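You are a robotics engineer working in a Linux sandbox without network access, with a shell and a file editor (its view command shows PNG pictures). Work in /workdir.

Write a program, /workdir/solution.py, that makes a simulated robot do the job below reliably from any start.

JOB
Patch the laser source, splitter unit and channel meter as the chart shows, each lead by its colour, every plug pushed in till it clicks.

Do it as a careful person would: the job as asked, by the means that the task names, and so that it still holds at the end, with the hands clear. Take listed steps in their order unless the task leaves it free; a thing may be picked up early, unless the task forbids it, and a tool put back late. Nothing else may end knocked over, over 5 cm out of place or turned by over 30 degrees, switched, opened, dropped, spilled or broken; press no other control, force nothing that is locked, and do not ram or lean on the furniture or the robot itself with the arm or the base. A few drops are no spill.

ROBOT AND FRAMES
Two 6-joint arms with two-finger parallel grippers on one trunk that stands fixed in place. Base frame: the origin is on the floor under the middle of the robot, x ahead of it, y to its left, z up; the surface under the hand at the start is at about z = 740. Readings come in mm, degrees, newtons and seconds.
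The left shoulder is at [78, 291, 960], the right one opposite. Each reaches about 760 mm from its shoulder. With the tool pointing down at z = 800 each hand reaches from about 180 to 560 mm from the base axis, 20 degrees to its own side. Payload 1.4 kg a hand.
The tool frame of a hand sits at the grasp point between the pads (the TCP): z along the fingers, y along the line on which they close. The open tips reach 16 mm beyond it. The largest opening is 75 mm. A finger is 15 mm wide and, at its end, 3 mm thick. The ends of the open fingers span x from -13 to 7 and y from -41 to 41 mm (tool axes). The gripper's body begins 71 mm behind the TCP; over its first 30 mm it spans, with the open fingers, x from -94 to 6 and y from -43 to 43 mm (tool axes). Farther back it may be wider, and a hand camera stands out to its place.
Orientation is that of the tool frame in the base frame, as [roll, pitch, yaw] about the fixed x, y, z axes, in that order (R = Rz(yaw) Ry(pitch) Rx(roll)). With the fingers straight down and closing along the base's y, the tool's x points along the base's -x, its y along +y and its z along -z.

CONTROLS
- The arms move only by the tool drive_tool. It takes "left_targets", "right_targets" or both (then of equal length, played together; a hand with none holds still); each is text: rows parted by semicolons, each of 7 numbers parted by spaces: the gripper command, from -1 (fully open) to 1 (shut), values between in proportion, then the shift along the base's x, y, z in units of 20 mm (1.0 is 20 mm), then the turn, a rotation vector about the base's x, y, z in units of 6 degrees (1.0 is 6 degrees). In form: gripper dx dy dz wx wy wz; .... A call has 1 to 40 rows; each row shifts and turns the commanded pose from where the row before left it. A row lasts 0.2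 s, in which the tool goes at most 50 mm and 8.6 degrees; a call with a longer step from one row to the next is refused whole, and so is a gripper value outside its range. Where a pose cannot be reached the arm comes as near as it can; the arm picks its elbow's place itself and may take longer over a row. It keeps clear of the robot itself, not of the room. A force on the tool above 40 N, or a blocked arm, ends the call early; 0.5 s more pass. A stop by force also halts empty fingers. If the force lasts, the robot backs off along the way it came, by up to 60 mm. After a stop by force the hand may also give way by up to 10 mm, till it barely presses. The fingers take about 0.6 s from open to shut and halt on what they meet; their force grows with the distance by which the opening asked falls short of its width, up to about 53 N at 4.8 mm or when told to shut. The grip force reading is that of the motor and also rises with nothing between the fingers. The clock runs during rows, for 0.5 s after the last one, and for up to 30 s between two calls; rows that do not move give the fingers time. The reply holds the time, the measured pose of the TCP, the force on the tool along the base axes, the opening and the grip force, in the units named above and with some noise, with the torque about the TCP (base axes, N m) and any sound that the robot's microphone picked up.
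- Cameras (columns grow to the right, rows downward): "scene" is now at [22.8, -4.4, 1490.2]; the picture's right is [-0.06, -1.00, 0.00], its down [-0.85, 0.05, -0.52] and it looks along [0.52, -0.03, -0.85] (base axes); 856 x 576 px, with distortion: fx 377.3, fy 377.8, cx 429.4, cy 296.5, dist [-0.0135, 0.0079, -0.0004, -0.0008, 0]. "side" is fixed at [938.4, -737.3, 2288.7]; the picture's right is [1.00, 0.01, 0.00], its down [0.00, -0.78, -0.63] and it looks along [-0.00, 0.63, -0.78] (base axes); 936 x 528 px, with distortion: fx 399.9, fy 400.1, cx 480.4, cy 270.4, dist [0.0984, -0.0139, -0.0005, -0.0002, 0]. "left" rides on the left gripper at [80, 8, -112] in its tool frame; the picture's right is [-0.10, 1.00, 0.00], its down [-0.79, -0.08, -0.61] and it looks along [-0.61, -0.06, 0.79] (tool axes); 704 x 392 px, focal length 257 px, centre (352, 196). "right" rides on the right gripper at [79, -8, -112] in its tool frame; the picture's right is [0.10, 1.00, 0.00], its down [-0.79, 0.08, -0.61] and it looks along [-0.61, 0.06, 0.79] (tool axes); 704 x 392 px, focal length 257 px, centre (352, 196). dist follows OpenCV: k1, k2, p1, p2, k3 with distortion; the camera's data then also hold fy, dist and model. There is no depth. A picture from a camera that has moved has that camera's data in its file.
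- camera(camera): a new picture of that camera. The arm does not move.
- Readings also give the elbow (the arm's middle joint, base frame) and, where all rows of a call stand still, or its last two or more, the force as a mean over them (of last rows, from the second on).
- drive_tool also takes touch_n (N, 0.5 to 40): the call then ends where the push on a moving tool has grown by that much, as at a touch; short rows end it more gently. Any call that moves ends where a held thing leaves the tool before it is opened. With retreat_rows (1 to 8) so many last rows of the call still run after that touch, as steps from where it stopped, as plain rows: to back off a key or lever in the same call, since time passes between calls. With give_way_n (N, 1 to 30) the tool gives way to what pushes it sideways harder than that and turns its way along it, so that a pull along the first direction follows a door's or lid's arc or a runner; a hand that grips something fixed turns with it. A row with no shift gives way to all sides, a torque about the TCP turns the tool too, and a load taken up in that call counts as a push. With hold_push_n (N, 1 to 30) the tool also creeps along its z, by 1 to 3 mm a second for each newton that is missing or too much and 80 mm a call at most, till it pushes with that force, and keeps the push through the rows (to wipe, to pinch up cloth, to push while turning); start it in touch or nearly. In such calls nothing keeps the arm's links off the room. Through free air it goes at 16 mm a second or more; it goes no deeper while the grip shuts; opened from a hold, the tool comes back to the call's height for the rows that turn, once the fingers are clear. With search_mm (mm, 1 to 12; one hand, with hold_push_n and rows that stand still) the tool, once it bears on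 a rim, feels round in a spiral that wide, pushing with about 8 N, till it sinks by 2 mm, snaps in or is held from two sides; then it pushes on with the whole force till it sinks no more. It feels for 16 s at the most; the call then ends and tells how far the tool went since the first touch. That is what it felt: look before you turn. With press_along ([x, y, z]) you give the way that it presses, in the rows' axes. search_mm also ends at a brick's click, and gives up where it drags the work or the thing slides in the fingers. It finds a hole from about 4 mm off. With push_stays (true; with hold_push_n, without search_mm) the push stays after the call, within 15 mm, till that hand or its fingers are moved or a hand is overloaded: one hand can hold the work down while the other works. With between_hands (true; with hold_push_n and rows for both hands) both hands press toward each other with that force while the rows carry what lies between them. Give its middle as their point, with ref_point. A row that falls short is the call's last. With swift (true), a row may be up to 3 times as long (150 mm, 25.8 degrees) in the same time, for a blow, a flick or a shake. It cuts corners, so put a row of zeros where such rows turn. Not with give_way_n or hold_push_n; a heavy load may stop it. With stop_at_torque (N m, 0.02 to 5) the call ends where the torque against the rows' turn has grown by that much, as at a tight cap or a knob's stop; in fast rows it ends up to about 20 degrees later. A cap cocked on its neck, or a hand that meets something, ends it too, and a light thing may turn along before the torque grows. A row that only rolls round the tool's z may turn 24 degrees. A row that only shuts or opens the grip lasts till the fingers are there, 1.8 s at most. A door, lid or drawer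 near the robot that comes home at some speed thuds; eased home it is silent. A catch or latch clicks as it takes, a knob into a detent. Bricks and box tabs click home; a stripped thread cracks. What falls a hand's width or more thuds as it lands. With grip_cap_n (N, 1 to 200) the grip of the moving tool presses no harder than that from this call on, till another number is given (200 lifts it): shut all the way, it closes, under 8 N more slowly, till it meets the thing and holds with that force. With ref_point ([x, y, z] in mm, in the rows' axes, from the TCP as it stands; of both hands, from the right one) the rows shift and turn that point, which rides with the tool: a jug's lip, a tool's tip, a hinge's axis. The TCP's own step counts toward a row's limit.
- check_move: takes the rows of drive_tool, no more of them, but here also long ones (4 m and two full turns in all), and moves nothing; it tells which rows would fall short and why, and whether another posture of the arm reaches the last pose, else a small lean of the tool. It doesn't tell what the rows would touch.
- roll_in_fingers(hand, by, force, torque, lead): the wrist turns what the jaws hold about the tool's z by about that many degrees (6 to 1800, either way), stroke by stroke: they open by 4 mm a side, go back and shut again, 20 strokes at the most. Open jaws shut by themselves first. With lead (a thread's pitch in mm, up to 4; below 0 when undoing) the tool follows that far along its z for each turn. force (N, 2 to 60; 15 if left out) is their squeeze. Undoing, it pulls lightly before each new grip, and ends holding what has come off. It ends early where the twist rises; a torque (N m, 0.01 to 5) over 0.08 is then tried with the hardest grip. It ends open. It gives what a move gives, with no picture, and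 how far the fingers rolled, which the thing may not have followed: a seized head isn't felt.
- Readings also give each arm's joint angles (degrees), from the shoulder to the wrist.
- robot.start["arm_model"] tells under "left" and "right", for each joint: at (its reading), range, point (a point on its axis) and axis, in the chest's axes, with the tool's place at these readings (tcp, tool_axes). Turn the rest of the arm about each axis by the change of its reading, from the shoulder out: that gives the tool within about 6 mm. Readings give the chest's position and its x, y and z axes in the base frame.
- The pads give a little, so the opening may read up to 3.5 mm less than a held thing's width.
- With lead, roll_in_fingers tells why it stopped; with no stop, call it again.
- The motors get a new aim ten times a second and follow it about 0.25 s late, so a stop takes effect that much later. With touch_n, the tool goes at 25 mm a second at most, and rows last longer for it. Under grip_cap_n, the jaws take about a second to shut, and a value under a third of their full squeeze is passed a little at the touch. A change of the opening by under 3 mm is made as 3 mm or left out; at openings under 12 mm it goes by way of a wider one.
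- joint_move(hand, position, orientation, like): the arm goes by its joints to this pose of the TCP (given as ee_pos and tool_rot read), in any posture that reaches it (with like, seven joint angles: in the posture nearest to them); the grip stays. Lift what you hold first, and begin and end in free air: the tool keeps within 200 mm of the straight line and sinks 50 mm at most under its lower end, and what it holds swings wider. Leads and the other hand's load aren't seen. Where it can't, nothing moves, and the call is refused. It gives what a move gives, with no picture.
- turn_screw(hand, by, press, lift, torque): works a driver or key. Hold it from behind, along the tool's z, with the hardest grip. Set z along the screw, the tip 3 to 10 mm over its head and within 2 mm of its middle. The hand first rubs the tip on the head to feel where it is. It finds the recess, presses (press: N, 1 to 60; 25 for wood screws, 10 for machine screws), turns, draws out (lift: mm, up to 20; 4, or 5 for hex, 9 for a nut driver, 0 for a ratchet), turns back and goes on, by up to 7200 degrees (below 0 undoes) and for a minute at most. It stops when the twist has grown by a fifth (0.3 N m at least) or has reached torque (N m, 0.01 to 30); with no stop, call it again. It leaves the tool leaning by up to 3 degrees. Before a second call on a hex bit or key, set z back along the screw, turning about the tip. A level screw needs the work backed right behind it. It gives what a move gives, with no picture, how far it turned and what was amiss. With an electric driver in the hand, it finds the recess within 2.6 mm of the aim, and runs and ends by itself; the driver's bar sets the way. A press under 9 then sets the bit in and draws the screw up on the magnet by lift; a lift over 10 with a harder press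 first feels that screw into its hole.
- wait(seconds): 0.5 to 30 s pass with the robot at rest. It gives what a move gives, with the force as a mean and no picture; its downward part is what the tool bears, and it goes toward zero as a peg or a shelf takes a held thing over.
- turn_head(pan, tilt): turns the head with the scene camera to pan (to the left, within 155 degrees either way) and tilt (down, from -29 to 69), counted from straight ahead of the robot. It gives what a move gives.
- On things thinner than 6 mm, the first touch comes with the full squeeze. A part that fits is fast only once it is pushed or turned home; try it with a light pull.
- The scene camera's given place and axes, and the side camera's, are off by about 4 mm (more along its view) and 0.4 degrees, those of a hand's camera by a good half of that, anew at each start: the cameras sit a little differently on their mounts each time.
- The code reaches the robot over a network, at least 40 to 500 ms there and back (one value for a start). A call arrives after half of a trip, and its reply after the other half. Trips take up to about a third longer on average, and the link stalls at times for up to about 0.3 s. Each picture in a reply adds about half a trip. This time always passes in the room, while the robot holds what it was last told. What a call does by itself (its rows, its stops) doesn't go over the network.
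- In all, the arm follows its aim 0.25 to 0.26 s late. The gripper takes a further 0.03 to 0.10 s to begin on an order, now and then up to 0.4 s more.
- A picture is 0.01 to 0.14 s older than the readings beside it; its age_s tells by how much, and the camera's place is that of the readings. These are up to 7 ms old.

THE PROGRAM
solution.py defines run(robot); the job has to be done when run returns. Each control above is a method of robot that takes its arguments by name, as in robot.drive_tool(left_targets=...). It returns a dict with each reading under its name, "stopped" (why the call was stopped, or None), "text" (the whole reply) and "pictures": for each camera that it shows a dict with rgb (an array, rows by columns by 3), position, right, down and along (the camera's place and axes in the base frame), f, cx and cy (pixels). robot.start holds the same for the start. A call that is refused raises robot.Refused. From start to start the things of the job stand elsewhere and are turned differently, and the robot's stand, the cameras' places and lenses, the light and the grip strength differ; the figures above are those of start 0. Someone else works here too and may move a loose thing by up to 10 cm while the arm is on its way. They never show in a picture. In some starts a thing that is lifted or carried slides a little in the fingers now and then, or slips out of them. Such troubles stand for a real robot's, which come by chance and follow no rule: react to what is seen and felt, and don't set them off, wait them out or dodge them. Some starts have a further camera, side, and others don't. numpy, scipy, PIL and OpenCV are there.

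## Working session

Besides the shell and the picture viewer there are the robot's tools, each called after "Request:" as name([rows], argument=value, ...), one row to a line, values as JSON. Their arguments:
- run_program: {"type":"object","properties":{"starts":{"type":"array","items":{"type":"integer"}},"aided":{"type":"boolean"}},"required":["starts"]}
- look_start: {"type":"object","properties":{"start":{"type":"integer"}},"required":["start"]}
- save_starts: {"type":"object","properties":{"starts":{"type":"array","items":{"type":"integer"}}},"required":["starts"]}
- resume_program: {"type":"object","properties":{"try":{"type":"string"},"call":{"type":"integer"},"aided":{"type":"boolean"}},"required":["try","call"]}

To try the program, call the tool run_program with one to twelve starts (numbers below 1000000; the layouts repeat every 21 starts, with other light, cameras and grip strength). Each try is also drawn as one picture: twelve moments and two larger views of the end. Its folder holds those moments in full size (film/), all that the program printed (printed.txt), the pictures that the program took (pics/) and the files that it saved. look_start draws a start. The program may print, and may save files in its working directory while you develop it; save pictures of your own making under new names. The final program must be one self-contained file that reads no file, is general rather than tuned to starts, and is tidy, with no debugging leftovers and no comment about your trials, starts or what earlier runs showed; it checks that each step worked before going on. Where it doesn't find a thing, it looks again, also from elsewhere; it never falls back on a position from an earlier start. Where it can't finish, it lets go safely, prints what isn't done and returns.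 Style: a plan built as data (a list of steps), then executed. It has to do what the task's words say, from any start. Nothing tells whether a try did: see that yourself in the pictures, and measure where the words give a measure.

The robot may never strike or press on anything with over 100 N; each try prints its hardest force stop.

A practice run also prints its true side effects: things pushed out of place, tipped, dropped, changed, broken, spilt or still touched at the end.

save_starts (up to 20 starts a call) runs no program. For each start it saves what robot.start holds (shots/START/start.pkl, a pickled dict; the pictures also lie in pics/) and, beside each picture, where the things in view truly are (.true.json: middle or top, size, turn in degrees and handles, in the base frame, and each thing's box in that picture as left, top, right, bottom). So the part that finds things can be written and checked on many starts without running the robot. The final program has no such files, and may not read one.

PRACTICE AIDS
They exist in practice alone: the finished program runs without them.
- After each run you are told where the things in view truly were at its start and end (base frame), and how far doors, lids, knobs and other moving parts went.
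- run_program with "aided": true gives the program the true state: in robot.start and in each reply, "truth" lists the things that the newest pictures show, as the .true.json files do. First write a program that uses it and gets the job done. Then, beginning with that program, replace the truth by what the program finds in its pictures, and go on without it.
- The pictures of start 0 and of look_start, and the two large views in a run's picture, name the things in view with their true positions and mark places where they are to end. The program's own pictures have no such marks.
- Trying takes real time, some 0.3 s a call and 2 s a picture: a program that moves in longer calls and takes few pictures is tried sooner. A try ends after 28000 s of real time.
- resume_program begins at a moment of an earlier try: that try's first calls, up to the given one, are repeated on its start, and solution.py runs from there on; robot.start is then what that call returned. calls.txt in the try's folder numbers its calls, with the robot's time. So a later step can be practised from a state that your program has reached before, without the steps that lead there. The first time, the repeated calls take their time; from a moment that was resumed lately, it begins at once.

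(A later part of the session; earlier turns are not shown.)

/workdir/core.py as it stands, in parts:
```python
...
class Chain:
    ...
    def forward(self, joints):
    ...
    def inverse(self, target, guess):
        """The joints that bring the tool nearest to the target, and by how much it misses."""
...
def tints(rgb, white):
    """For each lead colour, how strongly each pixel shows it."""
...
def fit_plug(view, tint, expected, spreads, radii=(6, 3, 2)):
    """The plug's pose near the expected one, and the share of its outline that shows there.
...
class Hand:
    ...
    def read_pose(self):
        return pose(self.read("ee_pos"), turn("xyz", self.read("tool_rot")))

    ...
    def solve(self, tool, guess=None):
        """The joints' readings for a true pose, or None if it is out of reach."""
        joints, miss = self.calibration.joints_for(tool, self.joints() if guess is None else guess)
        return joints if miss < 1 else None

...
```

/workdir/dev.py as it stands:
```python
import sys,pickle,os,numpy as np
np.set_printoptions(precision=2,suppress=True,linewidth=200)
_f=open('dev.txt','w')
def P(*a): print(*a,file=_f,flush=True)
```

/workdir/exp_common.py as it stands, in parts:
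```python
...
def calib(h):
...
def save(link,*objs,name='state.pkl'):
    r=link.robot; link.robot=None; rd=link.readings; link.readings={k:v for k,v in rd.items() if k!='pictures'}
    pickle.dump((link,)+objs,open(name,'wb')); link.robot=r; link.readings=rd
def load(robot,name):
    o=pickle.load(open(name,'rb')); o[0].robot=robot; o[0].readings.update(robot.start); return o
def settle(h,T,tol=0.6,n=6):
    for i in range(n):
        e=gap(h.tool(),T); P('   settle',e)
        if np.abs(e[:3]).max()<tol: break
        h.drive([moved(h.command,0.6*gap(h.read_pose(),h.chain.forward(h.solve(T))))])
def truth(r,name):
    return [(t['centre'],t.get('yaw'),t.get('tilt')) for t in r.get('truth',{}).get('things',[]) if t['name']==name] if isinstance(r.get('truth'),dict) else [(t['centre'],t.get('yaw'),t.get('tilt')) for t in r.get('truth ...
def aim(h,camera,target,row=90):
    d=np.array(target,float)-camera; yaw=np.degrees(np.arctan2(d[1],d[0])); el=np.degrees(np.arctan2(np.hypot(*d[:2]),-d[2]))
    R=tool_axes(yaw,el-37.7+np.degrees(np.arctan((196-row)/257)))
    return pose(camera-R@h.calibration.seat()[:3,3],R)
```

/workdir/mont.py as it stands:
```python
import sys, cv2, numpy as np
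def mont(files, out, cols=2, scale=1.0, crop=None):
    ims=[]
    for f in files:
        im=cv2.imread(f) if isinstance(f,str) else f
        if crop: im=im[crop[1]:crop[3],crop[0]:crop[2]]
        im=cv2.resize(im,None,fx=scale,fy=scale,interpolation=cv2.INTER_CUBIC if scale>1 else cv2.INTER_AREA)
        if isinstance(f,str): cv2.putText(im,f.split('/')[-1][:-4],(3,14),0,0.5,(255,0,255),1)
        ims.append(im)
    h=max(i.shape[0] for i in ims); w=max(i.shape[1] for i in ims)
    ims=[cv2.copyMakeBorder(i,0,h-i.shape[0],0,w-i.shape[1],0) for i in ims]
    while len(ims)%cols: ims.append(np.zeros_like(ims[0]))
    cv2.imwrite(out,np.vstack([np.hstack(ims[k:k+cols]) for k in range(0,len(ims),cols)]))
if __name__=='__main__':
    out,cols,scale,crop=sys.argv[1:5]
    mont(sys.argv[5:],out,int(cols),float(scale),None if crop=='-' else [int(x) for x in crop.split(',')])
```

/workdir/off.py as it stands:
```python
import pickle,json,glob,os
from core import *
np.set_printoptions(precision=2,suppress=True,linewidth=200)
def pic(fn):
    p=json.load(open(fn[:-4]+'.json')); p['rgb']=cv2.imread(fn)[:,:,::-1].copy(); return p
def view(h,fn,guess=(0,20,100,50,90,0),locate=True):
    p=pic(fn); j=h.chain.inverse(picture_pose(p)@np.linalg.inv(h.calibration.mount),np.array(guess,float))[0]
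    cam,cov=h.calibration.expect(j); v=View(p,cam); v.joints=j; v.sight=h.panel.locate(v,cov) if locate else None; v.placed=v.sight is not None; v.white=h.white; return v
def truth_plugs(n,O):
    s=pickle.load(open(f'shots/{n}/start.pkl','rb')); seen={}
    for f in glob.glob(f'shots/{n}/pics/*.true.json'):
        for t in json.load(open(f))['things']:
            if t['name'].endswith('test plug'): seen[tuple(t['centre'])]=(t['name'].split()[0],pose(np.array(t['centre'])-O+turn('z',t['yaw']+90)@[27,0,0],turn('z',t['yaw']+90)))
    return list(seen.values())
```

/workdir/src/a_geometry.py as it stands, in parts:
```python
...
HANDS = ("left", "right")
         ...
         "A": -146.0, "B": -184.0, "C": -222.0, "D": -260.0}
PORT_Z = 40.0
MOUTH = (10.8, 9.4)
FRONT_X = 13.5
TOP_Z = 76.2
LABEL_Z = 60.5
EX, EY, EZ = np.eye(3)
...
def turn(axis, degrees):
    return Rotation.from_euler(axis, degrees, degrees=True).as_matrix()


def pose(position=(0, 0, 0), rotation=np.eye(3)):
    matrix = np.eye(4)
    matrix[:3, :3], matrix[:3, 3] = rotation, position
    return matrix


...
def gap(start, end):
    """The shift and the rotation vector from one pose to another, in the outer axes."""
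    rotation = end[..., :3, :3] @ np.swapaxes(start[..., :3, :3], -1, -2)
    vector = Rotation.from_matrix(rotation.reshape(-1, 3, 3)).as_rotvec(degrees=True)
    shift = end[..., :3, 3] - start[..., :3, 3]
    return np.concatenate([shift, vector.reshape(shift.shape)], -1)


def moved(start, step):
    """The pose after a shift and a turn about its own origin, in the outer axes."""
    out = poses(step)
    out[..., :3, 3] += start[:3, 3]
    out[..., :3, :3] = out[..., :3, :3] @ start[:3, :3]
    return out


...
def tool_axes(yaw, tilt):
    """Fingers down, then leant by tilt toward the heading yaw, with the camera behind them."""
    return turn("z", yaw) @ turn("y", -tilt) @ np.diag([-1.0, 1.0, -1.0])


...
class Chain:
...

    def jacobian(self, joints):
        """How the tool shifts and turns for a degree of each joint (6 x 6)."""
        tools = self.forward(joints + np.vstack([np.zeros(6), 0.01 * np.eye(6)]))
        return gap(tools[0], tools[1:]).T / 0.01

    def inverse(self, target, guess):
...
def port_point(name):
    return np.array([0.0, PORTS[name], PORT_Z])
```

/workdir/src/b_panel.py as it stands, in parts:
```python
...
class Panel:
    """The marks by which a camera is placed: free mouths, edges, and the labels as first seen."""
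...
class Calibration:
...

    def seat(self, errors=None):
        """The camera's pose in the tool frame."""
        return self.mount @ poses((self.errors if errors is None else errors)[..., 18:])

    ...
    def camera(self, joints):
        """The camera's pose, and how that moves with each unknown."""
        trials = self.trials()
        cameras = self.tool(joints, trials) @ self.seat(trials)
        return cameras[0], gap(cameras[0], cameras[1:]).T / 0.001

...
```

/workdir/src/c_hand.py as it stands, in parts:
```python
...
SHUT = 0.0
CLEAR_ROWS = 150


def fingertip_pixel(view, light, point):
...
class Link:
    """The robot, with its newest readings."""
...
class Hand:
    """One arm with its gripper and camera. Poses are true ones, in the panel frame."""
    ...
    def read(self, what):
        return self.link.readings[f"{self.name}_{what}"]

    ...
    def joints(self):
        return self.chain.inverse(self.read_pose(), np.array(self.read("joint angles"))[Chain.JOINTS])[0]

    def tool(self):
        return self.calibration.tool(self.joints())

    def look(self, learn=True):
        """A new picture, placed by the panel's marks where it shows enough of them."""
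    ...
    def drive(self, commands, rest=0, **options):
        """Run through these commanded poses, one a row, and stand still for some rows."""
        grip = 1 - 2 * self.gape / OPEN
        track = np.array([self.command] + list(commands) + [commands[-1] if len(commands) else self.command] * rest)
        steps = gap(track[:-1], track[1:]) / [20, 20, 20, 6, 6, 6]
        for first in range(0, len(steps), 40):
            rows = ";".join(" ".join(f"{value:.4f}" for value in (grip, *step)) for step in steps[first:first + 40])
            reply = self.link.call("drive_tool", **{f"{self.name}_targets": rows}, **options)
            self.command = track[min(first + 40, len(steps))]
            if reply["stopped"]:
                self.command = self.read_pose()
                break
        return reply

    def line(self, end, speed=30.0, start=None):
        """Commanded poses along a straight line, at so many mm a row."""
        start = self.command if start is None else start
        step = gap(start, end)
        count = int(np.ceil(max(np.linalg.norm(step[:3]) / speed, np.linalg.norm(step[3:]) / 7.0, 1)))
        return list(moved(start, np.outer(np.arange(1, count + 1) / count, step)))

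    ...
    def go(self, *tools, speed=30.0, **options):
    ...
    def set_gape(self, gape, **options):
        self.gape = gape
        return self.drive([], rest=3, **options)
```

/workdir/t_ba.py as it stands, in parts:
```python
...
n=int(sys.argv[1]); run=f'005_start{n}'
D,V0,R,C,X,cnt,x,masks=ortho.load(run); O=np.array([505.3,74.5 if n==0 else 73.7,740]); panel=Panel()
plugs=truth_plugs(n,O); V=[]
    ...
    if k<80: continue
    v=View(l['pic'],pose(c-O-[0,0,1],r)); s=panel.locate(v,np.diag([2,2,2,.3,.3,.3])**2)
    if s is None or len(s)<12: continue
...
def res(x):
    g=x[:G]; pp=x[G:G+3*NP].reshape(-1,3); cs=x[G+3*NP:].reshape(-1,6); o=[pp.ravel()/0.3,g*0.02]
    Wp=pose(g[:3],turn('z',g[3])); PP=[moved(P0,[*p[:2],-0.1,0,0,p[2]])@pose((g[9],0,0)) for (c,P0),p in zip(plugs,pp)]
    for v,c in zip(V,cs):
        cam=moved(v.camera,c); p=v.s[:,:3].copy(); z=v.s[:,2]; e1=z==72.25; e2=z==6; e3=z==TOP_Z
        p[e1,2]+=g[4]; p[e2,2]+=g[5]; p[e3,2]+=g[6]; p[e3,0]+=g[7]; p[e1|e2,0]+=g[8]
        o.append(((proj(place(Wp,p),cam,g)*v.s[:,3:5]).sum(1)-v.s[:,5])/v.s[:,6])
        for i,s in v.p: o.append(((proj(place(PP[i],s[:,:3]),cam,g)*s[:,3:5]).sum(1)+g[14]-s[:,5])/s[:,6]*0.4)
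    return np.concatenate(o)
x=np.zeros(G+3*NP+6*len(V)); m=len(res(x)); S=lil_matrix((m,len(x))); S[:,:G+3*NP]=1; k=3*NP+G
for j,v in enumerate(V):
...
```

```bash
cd /workdir; python3 - <<'E'
p='src/a_geometry.py'; s=open(p).read()
s=s.replace('PORT_Z = 40.0','PORT_Z = 41.5').replace('FRONT_X = 13.5','FRONT_X = 14.2').replace('TOP_Z = 76.2','TOP_Z = 77.5').replace('LABEL_Z = 60.5','LABEL_Z = 62.0').replace('72.25','73.45').replace('y, 6.0)','y, 6.9)').replace('208.3','210.0')
open(p,'w').write(s)
p='t_ba.py'; s=open(p).read()
s=s.replace('[505.3,74.5 if n==0 else 73.7,740]','[505.8,75.1,740]').replace('c-O-[0,0,1]','c-O+[0.5,0.6,0.5]').replace('z==72.25','z==73.45').replace('z==6;','z==6.9;').replace('g*0.02]','g*0.02,[g[6]*5]]').replace('k=3*NP+G','k=3*NP+G+1')
open(p,'w').write(s)
p='off.py'; s=open(p).read(); open(p,'w').write(s.replace('[27,0,0]','[26.55,0,0]'))
p='src/c_hand.py'; s=open(p).read()
s=s.replace('''            if reply["stopped"]:
''','''            if reply["stopped"] or any("out of reach" in key for key in reply):
''')
s=s.replace('''CLEAR_ROWS = 150
''','''CLEAR_ROWS = 150
STIFFNESS = np.radians([80.0, 80.0, 80.0, 10.0, 10.0, 10.0])  # N m for a degree of each joint
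''')
s+='''
    def bend(self, joints, force):
        """By how many degrees the soft joints must be overdriven to press with this force at the TCP."""
        slope = self.calibration.jacobian(joints)
        return np.degrees(slope[:3].T @ force) / 1000 / STIFFNESS
'''
open(p,'w').write(s)
p='src/b_panel.py'; s=open(p).read()
s=s.replace('''    def seat(self, errors=None):''','''    def jacobian(self, joints):
        tools = np.array([self.tool(joints + nudge) for nudge in np.vstack([np.zeros(6), 0.01 * np.eye(6)])])
        return gap(tools[0], tools[1:]).T / 0.01

    def seat(self, errors=None):''')
open(p,'w').write(s)
E
sh build.sh; python3 t_ba.py 0 | head -3; python3 t_ba.py 1 | head -3
cat > solution.py <<'E'
import sys; sys.path.insert(0,'/workdir')
from exp_common import *
def run(robot):
    link=Link(robot); panel=Panel(); L,R=[Hand(link,n,panel) for n in HANDS]
    L.go(pose((-250,400,240),tool_axes(0,0))); calib(R)
    R.go(pose((-250,-400,240),tool_axes(0,0)))
    calib(L); h=L; O=np.array([505.8,75.1,740])
    plug=pose(np.array([360,231,744.9])-O+turn('z',89)@[26.55,0,0],turn('z',89)); P(plug[:3,3])
    G=pose((-26,0,9),tool_axes(0,30))
    h.gape=24; h.go(moved(plug@G,[0,0,80,0,0,0])); h.go(moved(plug@G,[0,0,25,0,0,0]))
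    v=h.look(); plug,sh=fit_plug(v,tints(v.rgb,h.white)['yellow'],plug,[5,5,.3,.5,.5,8]); P(plug[:3,3],sh)
    h.go(moved(plug@G,[0,0,10,0,0,0])); settle(h,moved(plug@G,[0,0,10,0,0,0]),1.0)
    r=h.drive(h.line(moved(h.command,[0,0,-18,0,0,0]),3),touch_n=4); P(h.tool()[:3,3])
    v=h.look(); p2,sh=fit_plug(v,tints(v.rgb,h.white)['yellow'],plug,[5,5,3,.5,.5,8]); P('free',p2[:3,3],sh)
    plug,sh=fit_plug(v,tints(v.rgb,h.white)['yellow'],plug,[5,5,.1,.5,.5,8]); P(plug[:3,3],sh); G=np.linalg.inv(plug)@v.camera@np.linalg.inv(h.calibration.seat()); G=pose(G[:3,3]*[1,0,1],tool_axes(0,np.degrees(np.arcsin(G[0,2])))); P(G)
    r=h.set_gape(0)
    h.go(moved(h.tool(),[0,0,50,0,0,0]))
    at=pose(port_point('2')+[-25,0,0])
    h.go(moved(at@G,[-60,30,20,0,0,0]),at@G); settle(h,at@G)
    v=h.look(); e=v.camera@np.linalg.inv(h.calibration.seat())@np.linalg.inv(G); p2,sh=fit_plug(v,tints(v.rgb,h.white)['yellow'],e,[3,.5,3,1,8,1]); P(v.placed,e[:3,3],gap(e,p2),sh, truth(link.readings,'yellow test plug'))
    R.go(aim(R,np.array([-120,-170,100.]),at[:3,3]+[10,0,0])); w=R.look(); p3,sh=fit_plug(w,tints(w.rgb,R.white)['yellow'],e,[3,.5,3,1,8,1]); P(w.placed,gap(e,p3),sh)
    save(link,L,R,G,v,w,e); P(h.joints(),h.chain.low,h.chain.high,h.bend(h.joints(),np.array([10,0,0.])))
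E
```

```text
[ 0.08 -0.35  0.09] [518.71 818.03]
40 98
ox -0.04±0.17 | oy 0.11±0.18 | oz 0.08±0.14 | yaw 0.01±0.04 | e1z 0.01±0.11 | e2z 0.03±0.17 | e3z -0.04±0.19 | e3x 0.61±1.38 | frontx -0.02±0.20 | tip -0.12±0.18 | f -0.55±0.49 | k1 -0.04±0.05 | cx -0.32±0.20 | cy -0.33±0.60 | fat -0.05±0.02 | 0.22984651496736858
[-0.02 -0.59  0.03] [518.7  816.93]
41 105
ox 0.07±0.17 | oy -0.14±0.15 | oz -0.14±0.12 | yaw -0.01±0.03 | e1z 0.04±0.10 | e2z 0.09±0.15 | e3z -0.04±0.19 | e3x 1.15±1.56 | frontx -0.04±0.18 | tip 0.06±0.16 | f -0.47±0.47 | k1 -0.05±0.05 | cx -0.18±0.20 | cy -0.14±0.62 | fat -0.06±0.02 | 0.2199967175697866
```

Request:
run_program(starts=[0], aided=true)

```text
start 0: the program ran to its end; ended at 51 s after 45 calls; force stops 0; side effects: ps yellow lead a is still touched; picture: runs/011_start0/film.png
truly, at the start (base frame, mm): red test lead middle [316.0, -101.0, 742.0]; red test plug middle [286.0, 126.0, 745.0], turned 7.0 degrees; red test plug middle [345.0, -327.0, 745.0], turned -173.0 degrees; yellow test lead middle [359.0, 3.0, 742.0]; yellow test plug middle [360.0, 231.0, 745.0], turned -1.0 degrees; yellow test plug middle [350.0, -225.0, 745.0], turned 179.0 degrees; blue test lead middle [351.0, 94.0, 743.0]; blue test plug middle [324.0, 320.0, 745.0], turned 7.0 degrees; blue test plug middle [381.0, -130.0, 745.0], turned -180.0 degrees; green test lead middle [462.0, 110.0, 742.0]; green test plug middle [499.0, 335.0, 745.0], turned -9.0 degrees; green test plug middle [425.0, -115.0, 745.0], turned 176.0 degrees; orange test lead middle [435.0, 103.0, 743.0]; orange test plug middle [386.0, 327.0, 745.0], turned 12.0 degrees; orange test plug middle [482.0, -121.0, 745.0], turned -170.0 degrees
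truly, at the end (base frame, mm): red test lead middle [316.0, -101.0, 742.0]; red test plug middle [286.0, 126.0, 745.0], turned 7.0 degrees; red test plug middle [345.0, -327.0, 745.0], turned -173.0 degrees; yellow test lead middle [366.0, -10.0, 751.0]; yellow test plug middle [454.0, 73.0, 781.0], turned -90.0 degrees; yellow test plug middle [350.0, -222.0, 745.0], turned 177.0 degrees; blue test lead middle [351.0, 94.0, 743.0]; blue test plug middle [324.0, 320.0, 745.0], turned 7.0 degrees; blue test plug middle [381.0, -130.0, 745.0], turned -179.0 degrees; green test lead middle [462.0, 110.0, 742.0]; green test plug middle [499.0, 335.0, 745.0], turned -9.0 degrees; green test plug middle [425.0, -115.0, 745.0], turned 176.0 degrees; orange test lead middle [435.0, 103.0, 743.0]; orange test plug middle [386.0, 327.0, 745.0], turned 12.0 degrees; orange test plug middle [482.0, -121.0, 745.0], turned -170.0 degrees; patch chart middle [841.0, 68.0, 873.0], turned -92.0 degrees
```

```bash
cd /workdir; cat runs/011_start0/dev.txt; tail -1 runs/011_start0/calls.txt
```

```text
[-11.62 -77.81   2.48  -0.04  -0.48  -0.4   -0.01   0.77   0.31  -1.65  -1.13  -0.84   0.    -0.01  -0.01   0.02   0.02   0.    -1.13  -1.74  -0.33   0.     0.09   0.04] [-0.13  0.13 -0.2   0.13]
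[-23.47 -70.91   2.62   0.23  -0.57   0.53  -0.02   0.21   0.29  -4.53  -1.39   4.98   0.    -0.01  -0.01  -0.02  -0.03   0.    -3.4   -1.28   3.56   0.    -0.18   0.01] [ 0.35 -0.37 -0.24  0.01]
[-145.34  182.45    4.9 ]
[-146.68  185.17    5.07] 0.9821428571428571
   settle [ 1.13  0.4  -4.18  0.06  0.06  0.19]
   settle [ 1.31 -0.91 -0.37  0.01 -0.28 -0.12]
   settle [-0.61 -0.22  0.67  0.04 -0.11 -0.11]
[-145.37  158.53   17.01]
free [-147.11  183.15    5.74] 0.9636363636363636
[-147.04  184.51    5.1 ] 0.9818181818181818
[[ -0.87   0.     0.5  -25.96]
 [  0.     1.     0.    -0.  ]
 [ -0.5    0.    -0.87  11.91]
 [  0.     0.     0.     1.  ]]
   settle [ 1.54 -1.08  0.8  -0.02  0.21 -0.2 ]
   settle [-0.47  0.4   0.36  0.08  0.3  -0.15]
True [-25.6   -1.8   41.16] [-3.99  0.13  1.93  0.21  0.09 -0.01] 0.8596491228070176 [([453.0, 73.0, 781.0], -90.0, 91), ([350.0, -222.0, 745.0], 177.0, 90)]
True [ 1.03 -0.01 -0.15  0.19 -0.08  0.23] 0.8448275862068966
[ 32.48  40.24  96.59  21.19 106.38  23.73] [-148.  -88.    2.  -88.    2. -118.] [173. 118. 175.  88. 178. 118.] [ -1.65  -1.02  -2.25 -11.23   4.56  -0.  ]
45 51.1 s camera
```

```bash
cd /workdir; cat >> exp_common.py <<'E'
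def extra(r): return [l for l in r['text'].split('\n') if not l.startswith(('left_','right_','time','chest','head','left joints','right joints'))]
def rep(h,r,G,tag=''):
    e=gap(pose(port_point('2')),h.tool()@np.linalg.inv(G))
    P(tag,'tip',e,'F',h.read('ft_force'),'M',h.read('moment'),extra(r))
E
cat > solution.py <<'E'
import sys; sys.path.insert(0,'/workdir')
from exp_common import *
def run(robot):
    link,L,R,G,v,w,e=load(robot,'/workdir/runs/011_start0/state.pkl'); h=L
    port=pose(port_point('2')); tr=lambda:P('      ',truth(link.readings,'yellow test plug')[0])
    for x in (-16,-12,-9,-6,-4,-2):
        T=moved(port,[x,0,0,0,0,0])@G; err=gap(h.tool(),moved(port,[(h.tool()@np.linalg.inv(G))[0,3],0,0,0,0,0])@G)
        d=0.6*err; d[0]=gap(h.tool(),T)[0]
        r=h.drive(h.line(moved(h.command,gap(h.read_pose(),h.chain.forward(h.solve(moved(h.tool(),d))))),2)); rep(h,r,G,x)
    R.look(False); tr()
    q=h.joints(); bias=h.chain.inverse(h.command,q)[0]-q; P('bias',bias)
    def press(x,F,**o):
        q=h.solve(moved(port,[x,0,0,0,0,0])@G); c=h.chain.forward(q+bias+h.bend(q,np.array([F,0,0.])))
        r=h.drive(h.line(c,4),**o); rep(h,r,G,f'x{x:.1f} F{F}'); return (h.tool()@np.linalg.inv(G))[0,3],r
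    x,r=press(1,0); x,r=press(3,0); R.look(False); tr()
    for F in (1,2,3,5,7,9,12,15,18,21,24):
        x,r=press(x+0.5,F)
        if F in (3,9,15): R.look(False); tr()
        if 'click' in r['text'] or r['stopped']: break
    R.look(False); h.look(False); tr()
    for F in (0,-2,-4):
        x,r=press(x,F)
    R.look(False); tr(); press(x,0); h.set_gape(22); h.look(False); R.look(False); tr()
E
```

```text
(no output)
```

Request:
resume_program(try="011_start0", call=45, aided=true)

```text
start 0: the program ran to its end; ended at 81 s after 32 calls; force stops 0; side effects: none; picture: runs/012_start0/film.png
truly, at the start (base frame, mm): red test lead middle [316.0, -101.0, 742.0]; red test plug middle [286.0, 126.0, 745.0], turned 7.0 degrees; red test plug middle [345.0, -327.0, 745.0], turned -173.0 degrees; yellow test lead middle [359.0, 3.0, 742.0]; yellow test plug middle [360.0, 231.0, 745.0], turned -1.0 degrees; yellow test plug middle [350.0, -225.0, 745.0], turned 179.0 degrees; blue test lead middle [351.0, 94.0, 743.0]; blue test plug middle [324.0, 320.0, 745.0], turned 7.0 degrees; blue test plug middle [381.0, -130.0, 745.0], turned -180.0 degrees; green test lead middle [462.0, 110.0, 742.0]; green test plug middle [499.0, 335.0, 745.0], turned -9.0 degrees; green test plug middle [425.0, -115.0, 745.0], turned 176.0 degrees; orange test lead middle [435.0, 103.0, 743.0]; orange test plug middle [386.0, 327.0, 745.0], turned 12.0 degrees; orange test plug middle [482.0, -121.0, 745.0], turned -170.0 degrees
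truly, at the end (base frame, mm): red test lead middle [316.0, -101.0, 742.0]; red test plug middle [286.0, 126.0, 745.0], turned 7.0 degrees; red test plug middle [345.0, -327.0, 745.0], turned -173.0 degrees; yellow test lead middle [374.0, -5.0, 742.0]; yellow test plug middle [479.0, 79.0, 746.0], turned -120.0 degrees; yellow test plug middle [350.0, -222.0, 745.0], turned 177.0 degrees; blue test lead middle [351.0, 94.0, 743.0]; blue test plug middle [324.0, 320.0, 745.0], turned 7.0 degrees; blue test plug middle [381.0, -130.0, 745.0], turned -179.0 degrees; green test lead middle [462.0, 110.0, 742.0]; green test plug middle [499.0, 335.0, 745.0], turned -9.0 degrees; green test plug middle [425.0, -115.0, 745.0], turned 176.0 degrees; orange test lead middle [435.0, 103.0, 743.0]; orange test plug middle [386.0, 327.0, 745.0], turned 12.0 degrees; orange test plug middle [482.0, -121.0, 745.0], turned -170.0 degrees; patch chart middle [841.0, 68.0, 873.0], turned -92.0 degrees
```

```bash
cd /workdir; cat runs/012_start0/dev.txt;  python3 mont.py v/a.png 4 2.5 280,40,440,200 $(ls runs/012_start0/pics/*.png | tail -n +5)
```

```text
-16 tip [-16.17   0.58   0.57   0.1   -0.28   0.2 ] F [-3.2, 3.1, 0.7] M [0.0, -0.03, 0.07] []
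-12 tip [-11.11   0.58   1.35   0.15  -0.22  -0.21] F [-0.7, 1.3, -0.2] M [0.01, -0.03, 0.02] []
-9 tip [-8.71 -0.25  0.5  -0.15  0.11 -0.22] F [-4.1, 2.1, 0.4] M [0.02, -0.05, 0.01] []
-6 tip [-6.98  0.03 -0.07 -0.14  0.21 -0.12] F [-0.1, 1.3, 1.2] M [0.02, 0.0, 0.03] []
-4 tip [-4.94  0.05 -1.69 -0.05  0.2   0.03] F [-1.2, 0.1, 0.7] M [0.01, 0.03, -0.01] []
-2 tip [-2.9   0.04 -1.19 -0.14  0.1  -0.02] F [-0.5, -0.5, 1.0] M [-0.02, 0.0, 0.01] []
       ([475.0, 75.0, 781.0], -90.0, 90)
bias [ 0.05  0.49 -1.41  1.22  0.09 -0.01]
x1.0 F0 tip [-0.7  -0.41 -0.66  0.26  0.45 -0.02] F [-1.8, 1.6, -0.1] M [-0.06, 0.02, 0.02] []
x3.0 F0 tip [-0.62 -0.22 -0.9   0.48  0.72 -0.13] F [-1.8, 0.7, 0.7] M [-0.01, -0.04, 0.03] []
       ([477.0, 74.0, 781.0], -90.0, 90)
x-0.1 F1 tip [-0.31 -0.21 -0.81  0.38  0.64 -0.08] F [0.6, 0.0, 0.2] M [0.03, -0.02, 0.02] []
x0.2 F2 tip [ 0.   -0.32 -1.3   0.19  0.56 -0.08] F [0.6, -2.1, 0.4] M [0.05, 0.06, -0.01] []
x0.5 F3 tip [ 0.21 -0.35 -1.4   0.09  0.47 -0.13] F [-2.4, -1.5, 0.7] M [-0.01, 0.05, 0.0] []
       ([477.0, 74.0, 780.0], -90.0, 90)
x0.7 F5 tip [ 0.73 -0.4  -1.51  0.09  0.47 -0.02] F [-4.9, 0.1, -1.5] M [-0.02, 0.06, 0.01] []
x1.2 F7 tip [ 1.54 -0.31 -1.3   0.09  0.58  0.17] F [-9.5, 1.2, -1.0] M [-0.02, 0.06, 0.04] []
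x2.0 F9 tip [ 2.05 -0.58 -1.1   0.    0.48  0.02] F [-8.9, -0.6, 0.2] M [0.07, 0.08, 0.02] []
       ([477.0, 74.0, 780.0], -90.0, 90)
x2.6 F12 tip [ 3.08 -0.84 -0.42 -0.    0.48  0.12] F [-13.1, -1.1, 0.1] M [-0.01, 0.11, -0.01] []
x3.6 F15 tip [ 3.79 -0.61 -0.4  -0.09  0.49  0.17] F [-15.6, -0.2, -1.1] M [0.01, 0.12, 0.03] []
       ([477.0, 74.0, 780.0], -91.0, 89)
x4.3 F18 tip [-9.07  4.19 -5.82  0.79  3.68 -0.36] F [-1.8, 1.2, -0.5] M [0.0, 0.03, -0.01] ['stops so far: 1', 'stopped in row 6 (left hand): the arm was blocked; the commanded pose is now the measured one']
       ([474.0, 76.0, 779.0], -91.0, 88)
x-9.1 F0 tip [-1.53 -2.25 -2.46  0.08 -0.92 -0.09] F [3.8, -1.3, -1.9] M [-0.02, 0.07, -0.04] ['stops so far: 1']
x-1.5 F-2 tip [-1.7  -2.74 -0.75  0.18 -0.13 -0.21] F [-1.4, -0.1, 1.0] M [0.01, -0.04, -0.02] ['stops so far: 1']
x-1.7 F-4 tip [-12.76  -1.07  -6.31   0.88   2.39  -0.68] F [-3.0, 2.0, 0.7] M [0.03, -0.04, -0.02] ['stops so far: 1']
       ([466.0, 75.0, 776.0], -91.0, 88)
x-12.8 F0 tip [-1.48 -4.23  0.22 -0.29 -1.56  0.18] F [2.4, -1.0, 0.3] M [0.0, 0.01, -0.04] ['stops so far: 1']
       ([479.0, 79.0, 746.0], -120.0, 89)
```

View /workdir/v/a.png

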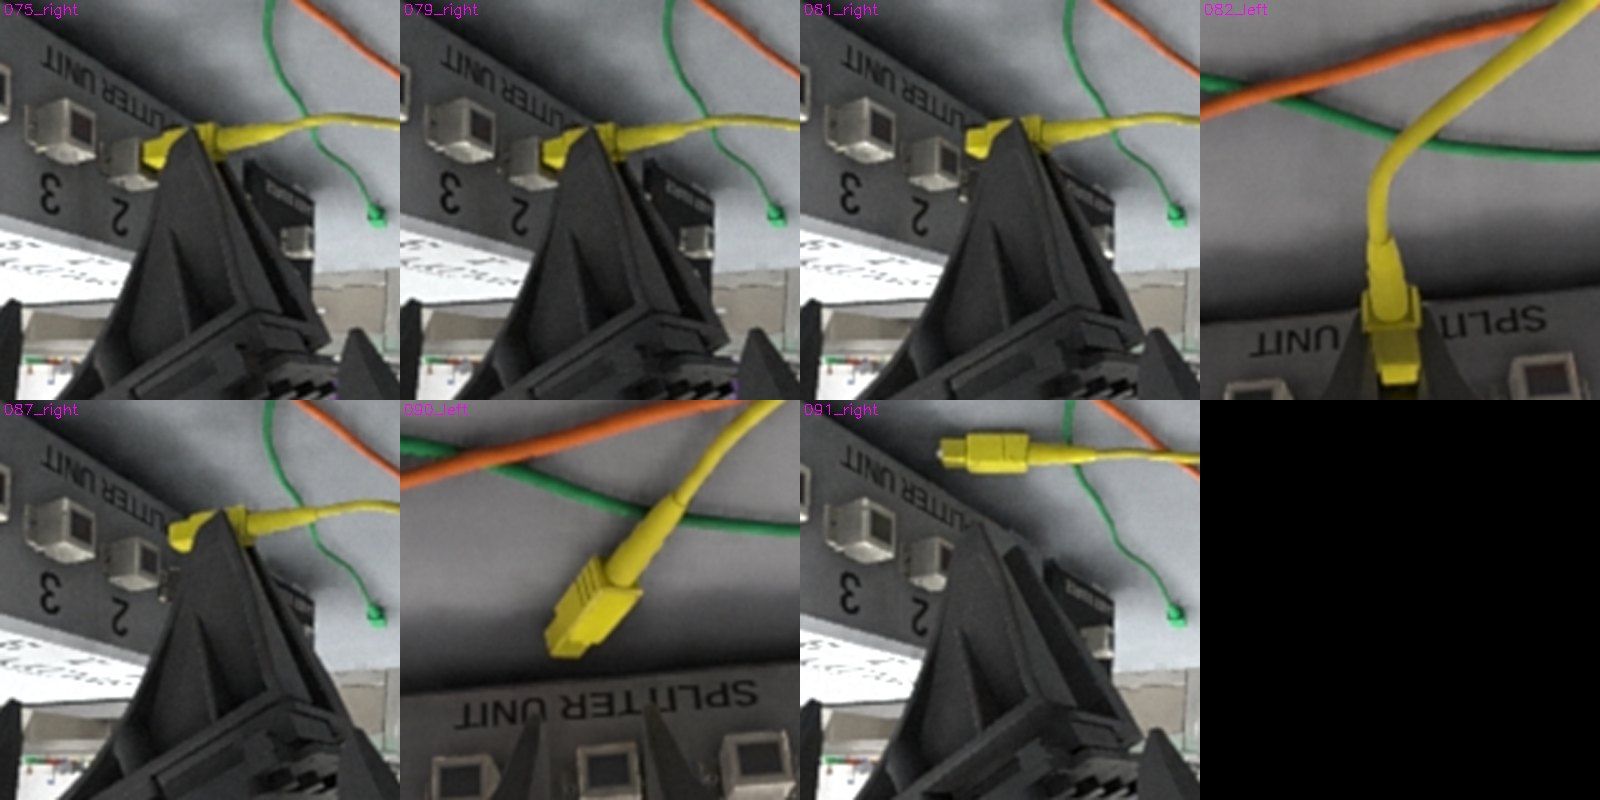

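```bash
cd /workdir; cat > solution.py <<'E'
import sys; sys.path.insert(0,'/workdir')
from exp_common import *
def run(robot):
    link,L,R,G,v,w,e=load(robot,'/workdir/runs/011_start0/state.pkl'); h=L
    port=pose(port_point('2')); tr=lambda:P('      ',truth(link.readings,'yellow test plug')[0])
    for x in (-16,-12,-9,-6,-4,-2):
        T=moved(port,[x,0,0,0,0,0])@G; err=gap(h.tool(),moved(port,[(h.tool()@np.linalg.inv(G))[0,3],0,0,0,0,0])@G)
        d=0.6*err; d[0]=gap(h.tool(),T)[0]
        r=h.drive(h.line(moved(h.command,gap(h.read_pose(),h.chain.forward(h.solve(moved(h.tool(),d))))),2)); rep(h,r,G,x)
    d=gap(h.read_pose(),h.chain.forward(h.solve(moved(h.tool(),[3,0,0,0,0,0]))))[:3]; d/=np.linalg.norm(d)
    r=h.drive([],rest=10,hold_push_n=15,search_mm=4,press_along=list(map(float,d))); rep(h,r,G,'search')
    R.look(False); h.look(False); tr()
E
```

```text
(no output)
```

Request:
resume_program(try="011_start0", call=45, aided=true)

```text
start 0: the program ran to its end; ended at 78 s after 9 calls; force stops 0; side effects: ps yellow lead a is still touched; picture: runs/013_start0/film.png
truly, at the start (base frame, mm): red test lead middle [316.0, -101.0, 742.0]; red test plug middle [286.0, 126.0, 745.0], turned 7.0 degrees; red test plug middle [345.0, -327.0, 745.0], turned -173.0 degrees; yellow test lead middle [359.0, 3.0, 742.0]; yellow test plug middle [360.0, 231.0, 745.0], turned -1.0 degrees; yellow test plug middle [350.0, -225.0, 745.0], turned 179.0 degrees; blue test lead middle [351.0, 94.0, 743.0]; blue test plug middle [324.0, 320.0, 745.0], turned 7.0 degrees; blue test plug middle [381.0, -130.0, 745.0], turned -180.0 degrees; green test lead middle [462.0, 110.0, 742.0]; green test plug middle [499.0, 335.0, 745.0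], turned -9.0 degrees; green test plug middle [425.0, -115.0, 745.0], turned 176.0 degrees; orange test lead middle [435.0, 103.0, 743.0]; orange test plug middle [386.0, 327.0, 745.0], turned 12.0 degrees; orange test plug middle [482.0, -121.0, 745.0], turned -170.0 degrees
truly, at the end (base frame, mm): red test lead middle [316.0, -101.0, 742.0]; red test plug middle [286.0, 126.0, 745.0], turned 7.0 degrees; red test plug middle [345.0, -327.0, 745.0], turned -173.0 degrees; yellow test lead middle [373.0, -10.0, 754.0]; yellow test plug middle [484.0, 72.0, 775.0], turned -92.0 degrees; yellow test plug middle [350.0, -222.0, 745.0], turned 177.0 degrees; blue test lead middle [351.0, 94.0, 743.0]; blue test plug middle [324.0, 320.0, 745.0], turned 7.0 degrees; blue test plug middle [381.0, -130.0, 745.0], turned -179.0 degrees; green test lead middle [462.0, 110.0, 742.0]; green test plug middle [499.0, 335.0, 745.0], turned -9.0 degrees; green test plug middle [425.0, -115.0, 745.0], turned 176.0 degrees; orange test lead middle [435.0, 103.0, 743.0]; orange test plug middle [386.0, 327.0, 745.0], turned 12.0 degrees; orange test plug middle [482.0, -121.0, 745.0], turned -170.0 degrees; patch chart middle [841.0, 68.0, 873.0], turned -92.0 degrees
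```

```bash
cd /workdir; tail -3 runs/013_start0/dev.txt; tail -4 runs/013_start0/calls.txt
cat > solution.py <<'E'
import sys; sys.path.insert(0,'/workdir')
from exp_common import *
def run(robot):
    link,L,R,G,v,w,e=load(robot,'/workdir/runs/011_start0/state.pkl'); h=L
    port=pose(port_point('2')); tr=lambda:P('      ',truth(link.readings,'yellow test plug')[0])
    for x in (-16,-12,-9,-6,-4,-2):
        T=moved(port,[x,0,0,0,0,0])@G; err=gap(h.tool(),moved(port,[(h.tool()@np.linalg.inv(G))[0,3],0,0,0,0,0])@G)
        d=0.6*err; d[0]=gap(h.tool(),T)[0]
        r=h.drive(h.line(moved(h.command,gap(h.read_pose(),h.chain.forward(h.solve(moved(h.tool(),d))))),2)); rep(h,r,G,x)
    q=h.joints(); bias=h.chain.inverse(h.command,q)[0]-q; P('bias',bias)
    def press(x,F,y=0,z=0,**o):
        q=h.solve(moved(port,[x,y,z,0,0,0])@G); c=h.chain.forward(q+bias+h.bend(q,np.array([F,0,0.])))
        r=h.drive(h.line(c,4),**o); rep(h,r,G,f'x{x:.1f} F{F} {y:.1f} {z:.1f}'); return (h.tool()@np.linalg.inv(G))[0,3],r
    for y,z in ((0,0),(1,1),(2,2),(3,3),(4,3),(4,1),(5,0),(3,5),(0,5),(-3,4),(-4,0),(0,0)):
        x,r=press(0,2.5,y,z); R.look(False); tr()
        if x>2: break
    if x>2:
      for F in (1,2,3,5,7,9,12,15,17):
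        x,r=press(x,F,0.5,0); R.look(False); tr()
        if 'click' in r['text'] or r['stopped']: break
    h.look(False)
E
```

```text
-2 tip [-2.09  0.05 -0.99 -0.14  0.1  -0.02] F [-0.8, 0.5, 0.0] M [-0.04, -0.01, 0.01] []
search tip [  9.17  -5.33 -12.63   3.49  14.55  -1.07] F [-14.6, 4.2, 3.0] M [-0.07, -0.47, -0.03] ['the left tool went since the first touch: [-2.0, -6.4, 2.2]']
       ([484.0, 72.0, 775.0], -92.0, 75)
51 57.7 s drive_tool
52 77.5 s drive_tool
53 77.6 s camera
54 77.7 s camera
```

Request:
resume_program(try="011_start0", call=45, aided=true)

```text
start 0: the program ran to its end; ended at 83 s after 47 calls; force stops 0; side effects: ps yellow lead a is still touched; picture: runs/014_start0/film.png
truly, at the start (base frame, mm): red test lead middle [316.0, -101.0, 742.0]; red test plug middle [286.0, 126.0, 745.0], turned 7.0 degrees; red test plug middle [345.0, -327.0, 745.0], turned -173.0 degrees; yellow test lead middle [359.0, 3.0, 742.0]; yellow test plug middle [360.0, 231.0, 745.0], turned -1.0 degrees; yellow test plug middle [350.0, -225.0, 745.0], turned 179.0 degrees; blue test lead middle [351.0, 94.0, 743.0]; blue test plug middle [324.0, 320.0, 745.0], turned 7.0 degrees; blue test plug middle [381.0, -130.0, 745.0], turned -180.0 degrees; green test lead middle [462.0, 110.0, 742.0]; green test plug middle [499.0, 335.0, 745.0], turned -9.0 degrees; green test plug middle [425.0, -115.0, 745.0], turned 176.0 degrees; orange test lead middle [435.0, 103.0, 743.0]; orange test plug middle [386.0, 327.0, 745.0], turned 12.0 degrees; orange test plug middle [482.0, -121.0, 745.0], turned -170.0 degrees
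truly, at the end (base frame, mm): red test lead middle [316.0, -101.0, 742.0]; red test plug middle [286.0, 126.0, 745.0], turned 7.0 degrees; red test plug middle [345.0, -327.0, 745.0], turned -173.0 degrees; yellow test lead middle [376.0, -9.0, 751.0]; yellow test plug middle [488.0, 75.0, 782.0], turned -90.0 degrees; yellow test plug middle [350.0, -222.0, 745.0], turned 177.0 degrees; blue test lead middle [351.0, 94.0, 743.0]; blue test plug middle [324.0, 320.0, 745.0], turned 7.0 degrees; blue test plug middle [381.0, -130.0, 745.0], turned -179.0 degrees; green test lead middle [462.0, 110.0, 742.0]; green test plug middle [499.0, 335.0, 745.0], turned -9.0 degrees; green test plug middle [425.0, -115.0, 745.0], turned 176.0 degrees; orange test lead middle [435.0, 103.0, 743.0]; orange test plug middle [386.0, 327.0, 745.0], turned 12.0 degrees; orange test plug middle [482.0, -121.0, 745.0], turned -170.0 degrees; patch chart middle [841.0, 68.0, 873.0], turned -92.0 degrees
```

```bash
cd /workdir; tail -n +7 runs/014_start0/dev.txt
```

```text
bias [ 0.08  0.23 -0.74  0.69 -0.11 -0.02]
x0.0 F2.5 0.0 0.0 tip [-0.16 -0.7   0.56  0.13  0.17  0.03] F [-3.9, 1.8, 0.0] M [0.02, 0.0, -0.02] []
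       ([478.0, 74.0, 782.0], -90.0, 90)
x0.0 F2.5 1.0 1.0 tip [-0.06 -0.63  0.78  0.05  0.18 -0.02] F [-2.5, -0.9, -1.2] M [0.03, 0.05, -0.06] []
       ([478.0, 74.0, 782.0], -90.0, 90)
x0.0 F2.5 2.0 2.0 tip [-0.06 -0.62  0.73 -0.03  0.29  0.03] F [-1.8, -0.4, -0.1] M [0.04, 0.01, -0.03] []
       ([478.0, 74.0, 782.0], -90.0, 90)
x0.0 F2.5 3.0 3.0 tip [ 0.04 -0.48  1.05 -0.21  0.2  -0.07] F [0.7, -1.4, -0.5] M [0.0, 0.05, -0.01] []
       ([478.0, 74.0, 782.0], -90.0, 90)
x0.0 F2.5 4.0 3.0 tip [-0.06 -0.31  0.67 -0.29  0.21 -0.12] F [-1.2, -2.0, 0.4] M [-0.01, 0.02, -0.04] []
       ([478.0, 74.0, 782.0], -90.0, 90)
x0.0 F2.5 4.0 1.0 tip [-0.07 -0.34  0.2  -0.38  0.22 -0.17] F [-2.0, -1.7, -0.2] M [-0.01, 0.01, -0.03] []
       ([478.0, 74.0, 782.0], -90.0, 90)
x0.0 F2.5 5.0 0.0 tip [-0.07 -0.34  0.2  -0.38  0.22 -0.17] F [-2.3, -0.5, 0.3] M [-0.03, 0.01, 0.01] []
       ([478.0, 74.0, 782.0], -90.0, 90)
x0.0 F2.5 3.0 5.0 tip [ 0.03 -0.34  0.4  -0.38  0.21 -0.17] F [-2.1, 0.0, -1.0] M [-0.02, 0.03, 0.02] []
       ([478.0, 74.0, 782.0], -90.0, 90)
x0.0 F2.5 0.0 5.0 tip [0.68 0.04 0.96 0.03 0.08 0.08] F [1.6, -1.7, -2.3] M [0.01, 0.13, -0.04] []
       ([479.0, 75.0, 782.0], -90.0, 90)
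x0.0 F2.5 -3.0 4.0 tip [ 1.19 -0.39  0.42  0.11  0.08  0.23] F [-3.1, 1.5, -2.9] M [0.0, 0.09, -0.07] []
       ([479.0, 75.0, 782.0], -90.0, 90)
x0.0 F2.5 -4.0 0.0 tip [ 1.5  -0.69  0.49  0.1  -0.02  0.24] F [-2.1, 0.9, -0.5] M [-0.06, 0.07, -0.03] []
       ([480.0, 75.0, 782.0], -90.0, 90)
x0.0 F2.5 0.0 0.0 tip [ 2.53  0.7   0.4   0.1  -0.02  0.34] F [-1.1, -0.3, -0.5] M [0.02, 0.04, 0.02] []
       ([480.0, 75.0, 782.0], -90.0, 90)
x2.5 F1 0.5 0.0 tip [ 2.43  0.71  0.28  0.19 -0.15  0.09] F [-1.1, 0.4, 0.4] M [0.02, 0.01, -0.02] []
       ([480.0, 75.0, 782.0], -90.0, 91)
x2.4 F2 0.5 0.0 tip [2.92 0.71 0.44 0.22 0.05 0.08] F [-2.3, 0.8, 0.7] M [0.02, -0.01, 0.02] []
       ([480.0, 75.0, 782.0], -90.0, 90)
x2.9 F3 0.5 0.0 tip [3.32 0.62 0.34 0.22 0.05 0.08] F [-4.7, 1.1, -0.7] M [-0.03, 0.01, 0.01] []
       ([481.0, 75.0, 782.0], -90.0, 90)
x3.3 F5 0.5 0.0 tip [ 5.87  0.39  0.43  0.03 -0.14 -0.01] F [-5.9, 0.5, 0.1] M [-0.04, 0.0, 0.02] []
       ([483.0, 75.0, 782.0], -90.0, 90)
x5.9 F7 0.5 0.0 tip [ 7.51  0.52  0.75 -0.05 -0.13  0.04] F [-8.7, 0.9, -1.2] M [-0.02, 0.09, 0.0] []
       ([484.0, 75.0, 782.0], -90.0, 90)
x7.5 F9 0.5 0.0 tip [ 9.74  0.41  0.33 -0.05 -0.24 -0.06] F [-13.1, 3.4, 0.7] M [-0.08, 0.05, -0.05] []
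       ([485.0, 75.0, 782.0], -91.0, 90)
x9.7 F12 0.5 0.0 tip [13.66  0.33  1.25 -0.36 -0.61  0.2 ] F [-12.8, 1.0, -1.0] M [0.03, 0.13, -0.02] ['heard: snap']
       ([488.0, 75.0, 782.0], -90.0, 90)
x13.7 F15 0.5 0.0 tip [10.38  0.87  0.11 -0.36  0.79 -0.03] F [0.2, 0.1, -1.5] M [0.03, 0.07, -0.02] ['stops so far: 1', 'stopped in row 7 (left hand): the arm was blocked; the commanded pose is now the measured one']
       ([488.0, 75.0, 782.0], -90.0, 90)
```

```bash
cd /workdir
grep -n "" runs/014_start0/calls.txt | tail -8
cat > solution.py <<'E'
import sys; sys.path.insert(0,'/workdir')
from exp_common import *
def run(robot):
    link,L,R,G,v,w,e=load(robot,'/workdir/runs/011_start0/state.pkl'); h=L; h.command=h.read_pose()
    port=pose(port_point('2')); tr=lambda:P('      ',truth(link.readings,'yellow test plug')[0])
    q=h.solve(moved(port,[10,.5,0,0,0,0])@G); C=lambda F:h.chain.forward(q+h.bend(q,np.array([F,0,0.])))
    P(gap(C(0),C(10)),gap(C(0),C(20)))
    d=gap(h.read_pose(),h.chain.forward(h.solve(moved(h.tool(),[3,0,0,0,0,0]))))[:3]; d=list(map(float,d/np.linalg.norm(d)))
    r=h.drive(h.line(C(10),6)); rep(h,r,G,'10')
    for F in (13,16,19,22,25):
        r=h.drive(h.line(C(F),4),rest=3,hold_push_n=F,press_along=d,push_stays=True); rep(h,r,G,F); P(h.joints()-q)
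        if r['stopped']: break
    R.look(False); tr()
    r=h.drive([],rest=2); rep(h,r,G,'rest')
    r=h.drive(h.line(C(0),10)); rep(h,r,G,'0'); R.look(False); tr()
E
```

```text
85:85 76.7 s camera
86:86 78.4 s drive_tool
87:87 78.5 s camera
88:88 80.5 s drive_tool
89:89 80.6 s camera
90:90 83.1 s drive_tool
91:91 83.2 s camera
92:92 83.3 s camera
```

Request:
resume_program(try="014_start0", call=91, aided=true)

```text
start 0: the program ran to its end; ended at 96 s after 8 calls; force stops 0; side effects: ps yellow lead a is still touched; picture: runs/015_start0/film.png
truly, at the start (base frame, mm): red test lead middle [316.0, -101.0, 742.0]; red test plug middle [286.0, 126.0, 745.0], turned 7.0 degrees; red test plug middle [345.0, -327.0, 745.0], turned -173.0 degrees; yellow test lead middle [359.0, 3.0, 742.0]; yellow test plug middle [360.0, 231.0, 745.0], turned -1.0 degrees; yellow test plug middle [350.0, -225.0, 745.0], turned 179.0 degrees; blue test lead middle [351.0, 94.0, 743.0]; blue test plug middle [324.0, 320.0, 745.0], turned 7.0 degrees; blue test plug middle [381.0, -130.0, 745.0], turned -180.0 degrees; green test lead middle [462.0, 110.0, 742.0]; green test plug middle [499.0, 335.0, 745.0], turned -9.0 degrees; green test plug middle [425.0, -115.0, 745.0], turned 176.0 degrees; orange test lead middle [435.0, 103.0, 743.0]; orange test plug middle [386.0, 327.0, 745.0], turned 12.0 degrees; orange test plug middle [482.0, -121.0, 745.0], turned -170.0 degrees
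truly, at the end (base frame, mm): red test lead middle [316.0, -101.0, 742.0]; red test plug middle [286.0, 126.0, 745.0], turned 7.0 degrees; red test plug middle [345.0, -327.0, 745.0], turned -173.0 degrees; yellow test lead middle [376.0, -9.0, 751.0]; yellow test plug middle [488.0, 75.0, 782.0], turned -90.0 degrees; yellow test plug middle [350.0, -222.0, 745.0], turned 177.0 degrees; blue test lead middle [351.0, 94.0, 743.0]; blue test plug middle [324.0, 320.0, 745.0], turned 7.0 degrees; blue test plug middle [381.0, -130.0, 745.0], turned -179.0 degrees; green test lead middle [462.0, 110.0, 742.0]; green test plug middle [499.0, 335.0, 745.0], turned -9.0 degrees; green test plug middle [425.0, -115.0, 745.0], turned 176.0 degrees; orange test lead middle [435.0, 103.0, 743.0]; orange test plug middle [386.0, 327.0, 745.0], turned 12.0 degrees; orange test plug middle [482.0, -121.0, 745.0], turned -170.0 degrees; patch chart middle [841.0, 68.0, 873.0], turned -92.0 degrees
```

```bash
cd /workdir; cat runs/015_start0/dev.txt; tail -12 runs/015_start0/calls.txt
```

```text
[ 64.62  -5.42  39.53  -3.98 -14.7    3.73] [121.01  -3.1   93.21  -8.01 -29.22   8.35]
10 tip [13.34  0.42  1.07 -0.69 -0.37  0.29] F [-8.4, 0.8, 1.0] M [-0.04, 0.19, 0.09] ['stops so far: 1']
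13 tip [14.98  0.03  1.27  0.16  0.85  0.36] F [-16.6, 2.1, 1.3] M [-0.04, -0.06, 0.1] ['stops so far: 1']
[-0.31  1.37 -3.26  2.75 -0.23  0.17]
16 tip [15.94  0.23  1.33  0.33  1.42  0.3 ] F [-19.9, 1.4, 1.8] M [-0.06, -0.06, 0.13] ['stops so far: 1']
[-0.45  1.92 -4.55  4.04 -0.44  0.04]
19 tip [10.35  0.7   0.16  0.18  3.35  0.26] F [-3.2, 0.8, -2.9] M [-0.08, -0.19, -0.04] ['stops so far: 2', 'stopped in row 9 (left hand): the arm was blocked; the commanded pose is now the measured one']
[-0.58  2.13 -5.41  6.37 -1.48  0.33]
       ([488.0, 75.0, 783.0], -90.0, 87)
rest tip [10.25  0.14  0.23  0.18  3.25  0.16] F [-3.1, 1.6, -0.8] M [-0.07, -0.22, -0.03] ['stops so far: 2']
0 tip [10.   -0.21  0.59  0.02  0.35 -0.07] F [1.2, -0.6, 3.1] M [0.0, 0.03, 0.0] ['stops so far: 2']
       ([488.0, 75.0, 782.0], -90.0, 90)
88 80.5 s drive_tool
89 80.6 s camera
90 83.1 s drive_tool
91 83.2 s camera
92 86.4 s drive_tool
93 88.8 s drive_tool
94 91.2 s drive_tool
95 94.1 s drive_tool
96 94.2 s camera
97 95.2 s drive_tool
98 96.0 s drive_tool
99 96.1 s camera
```

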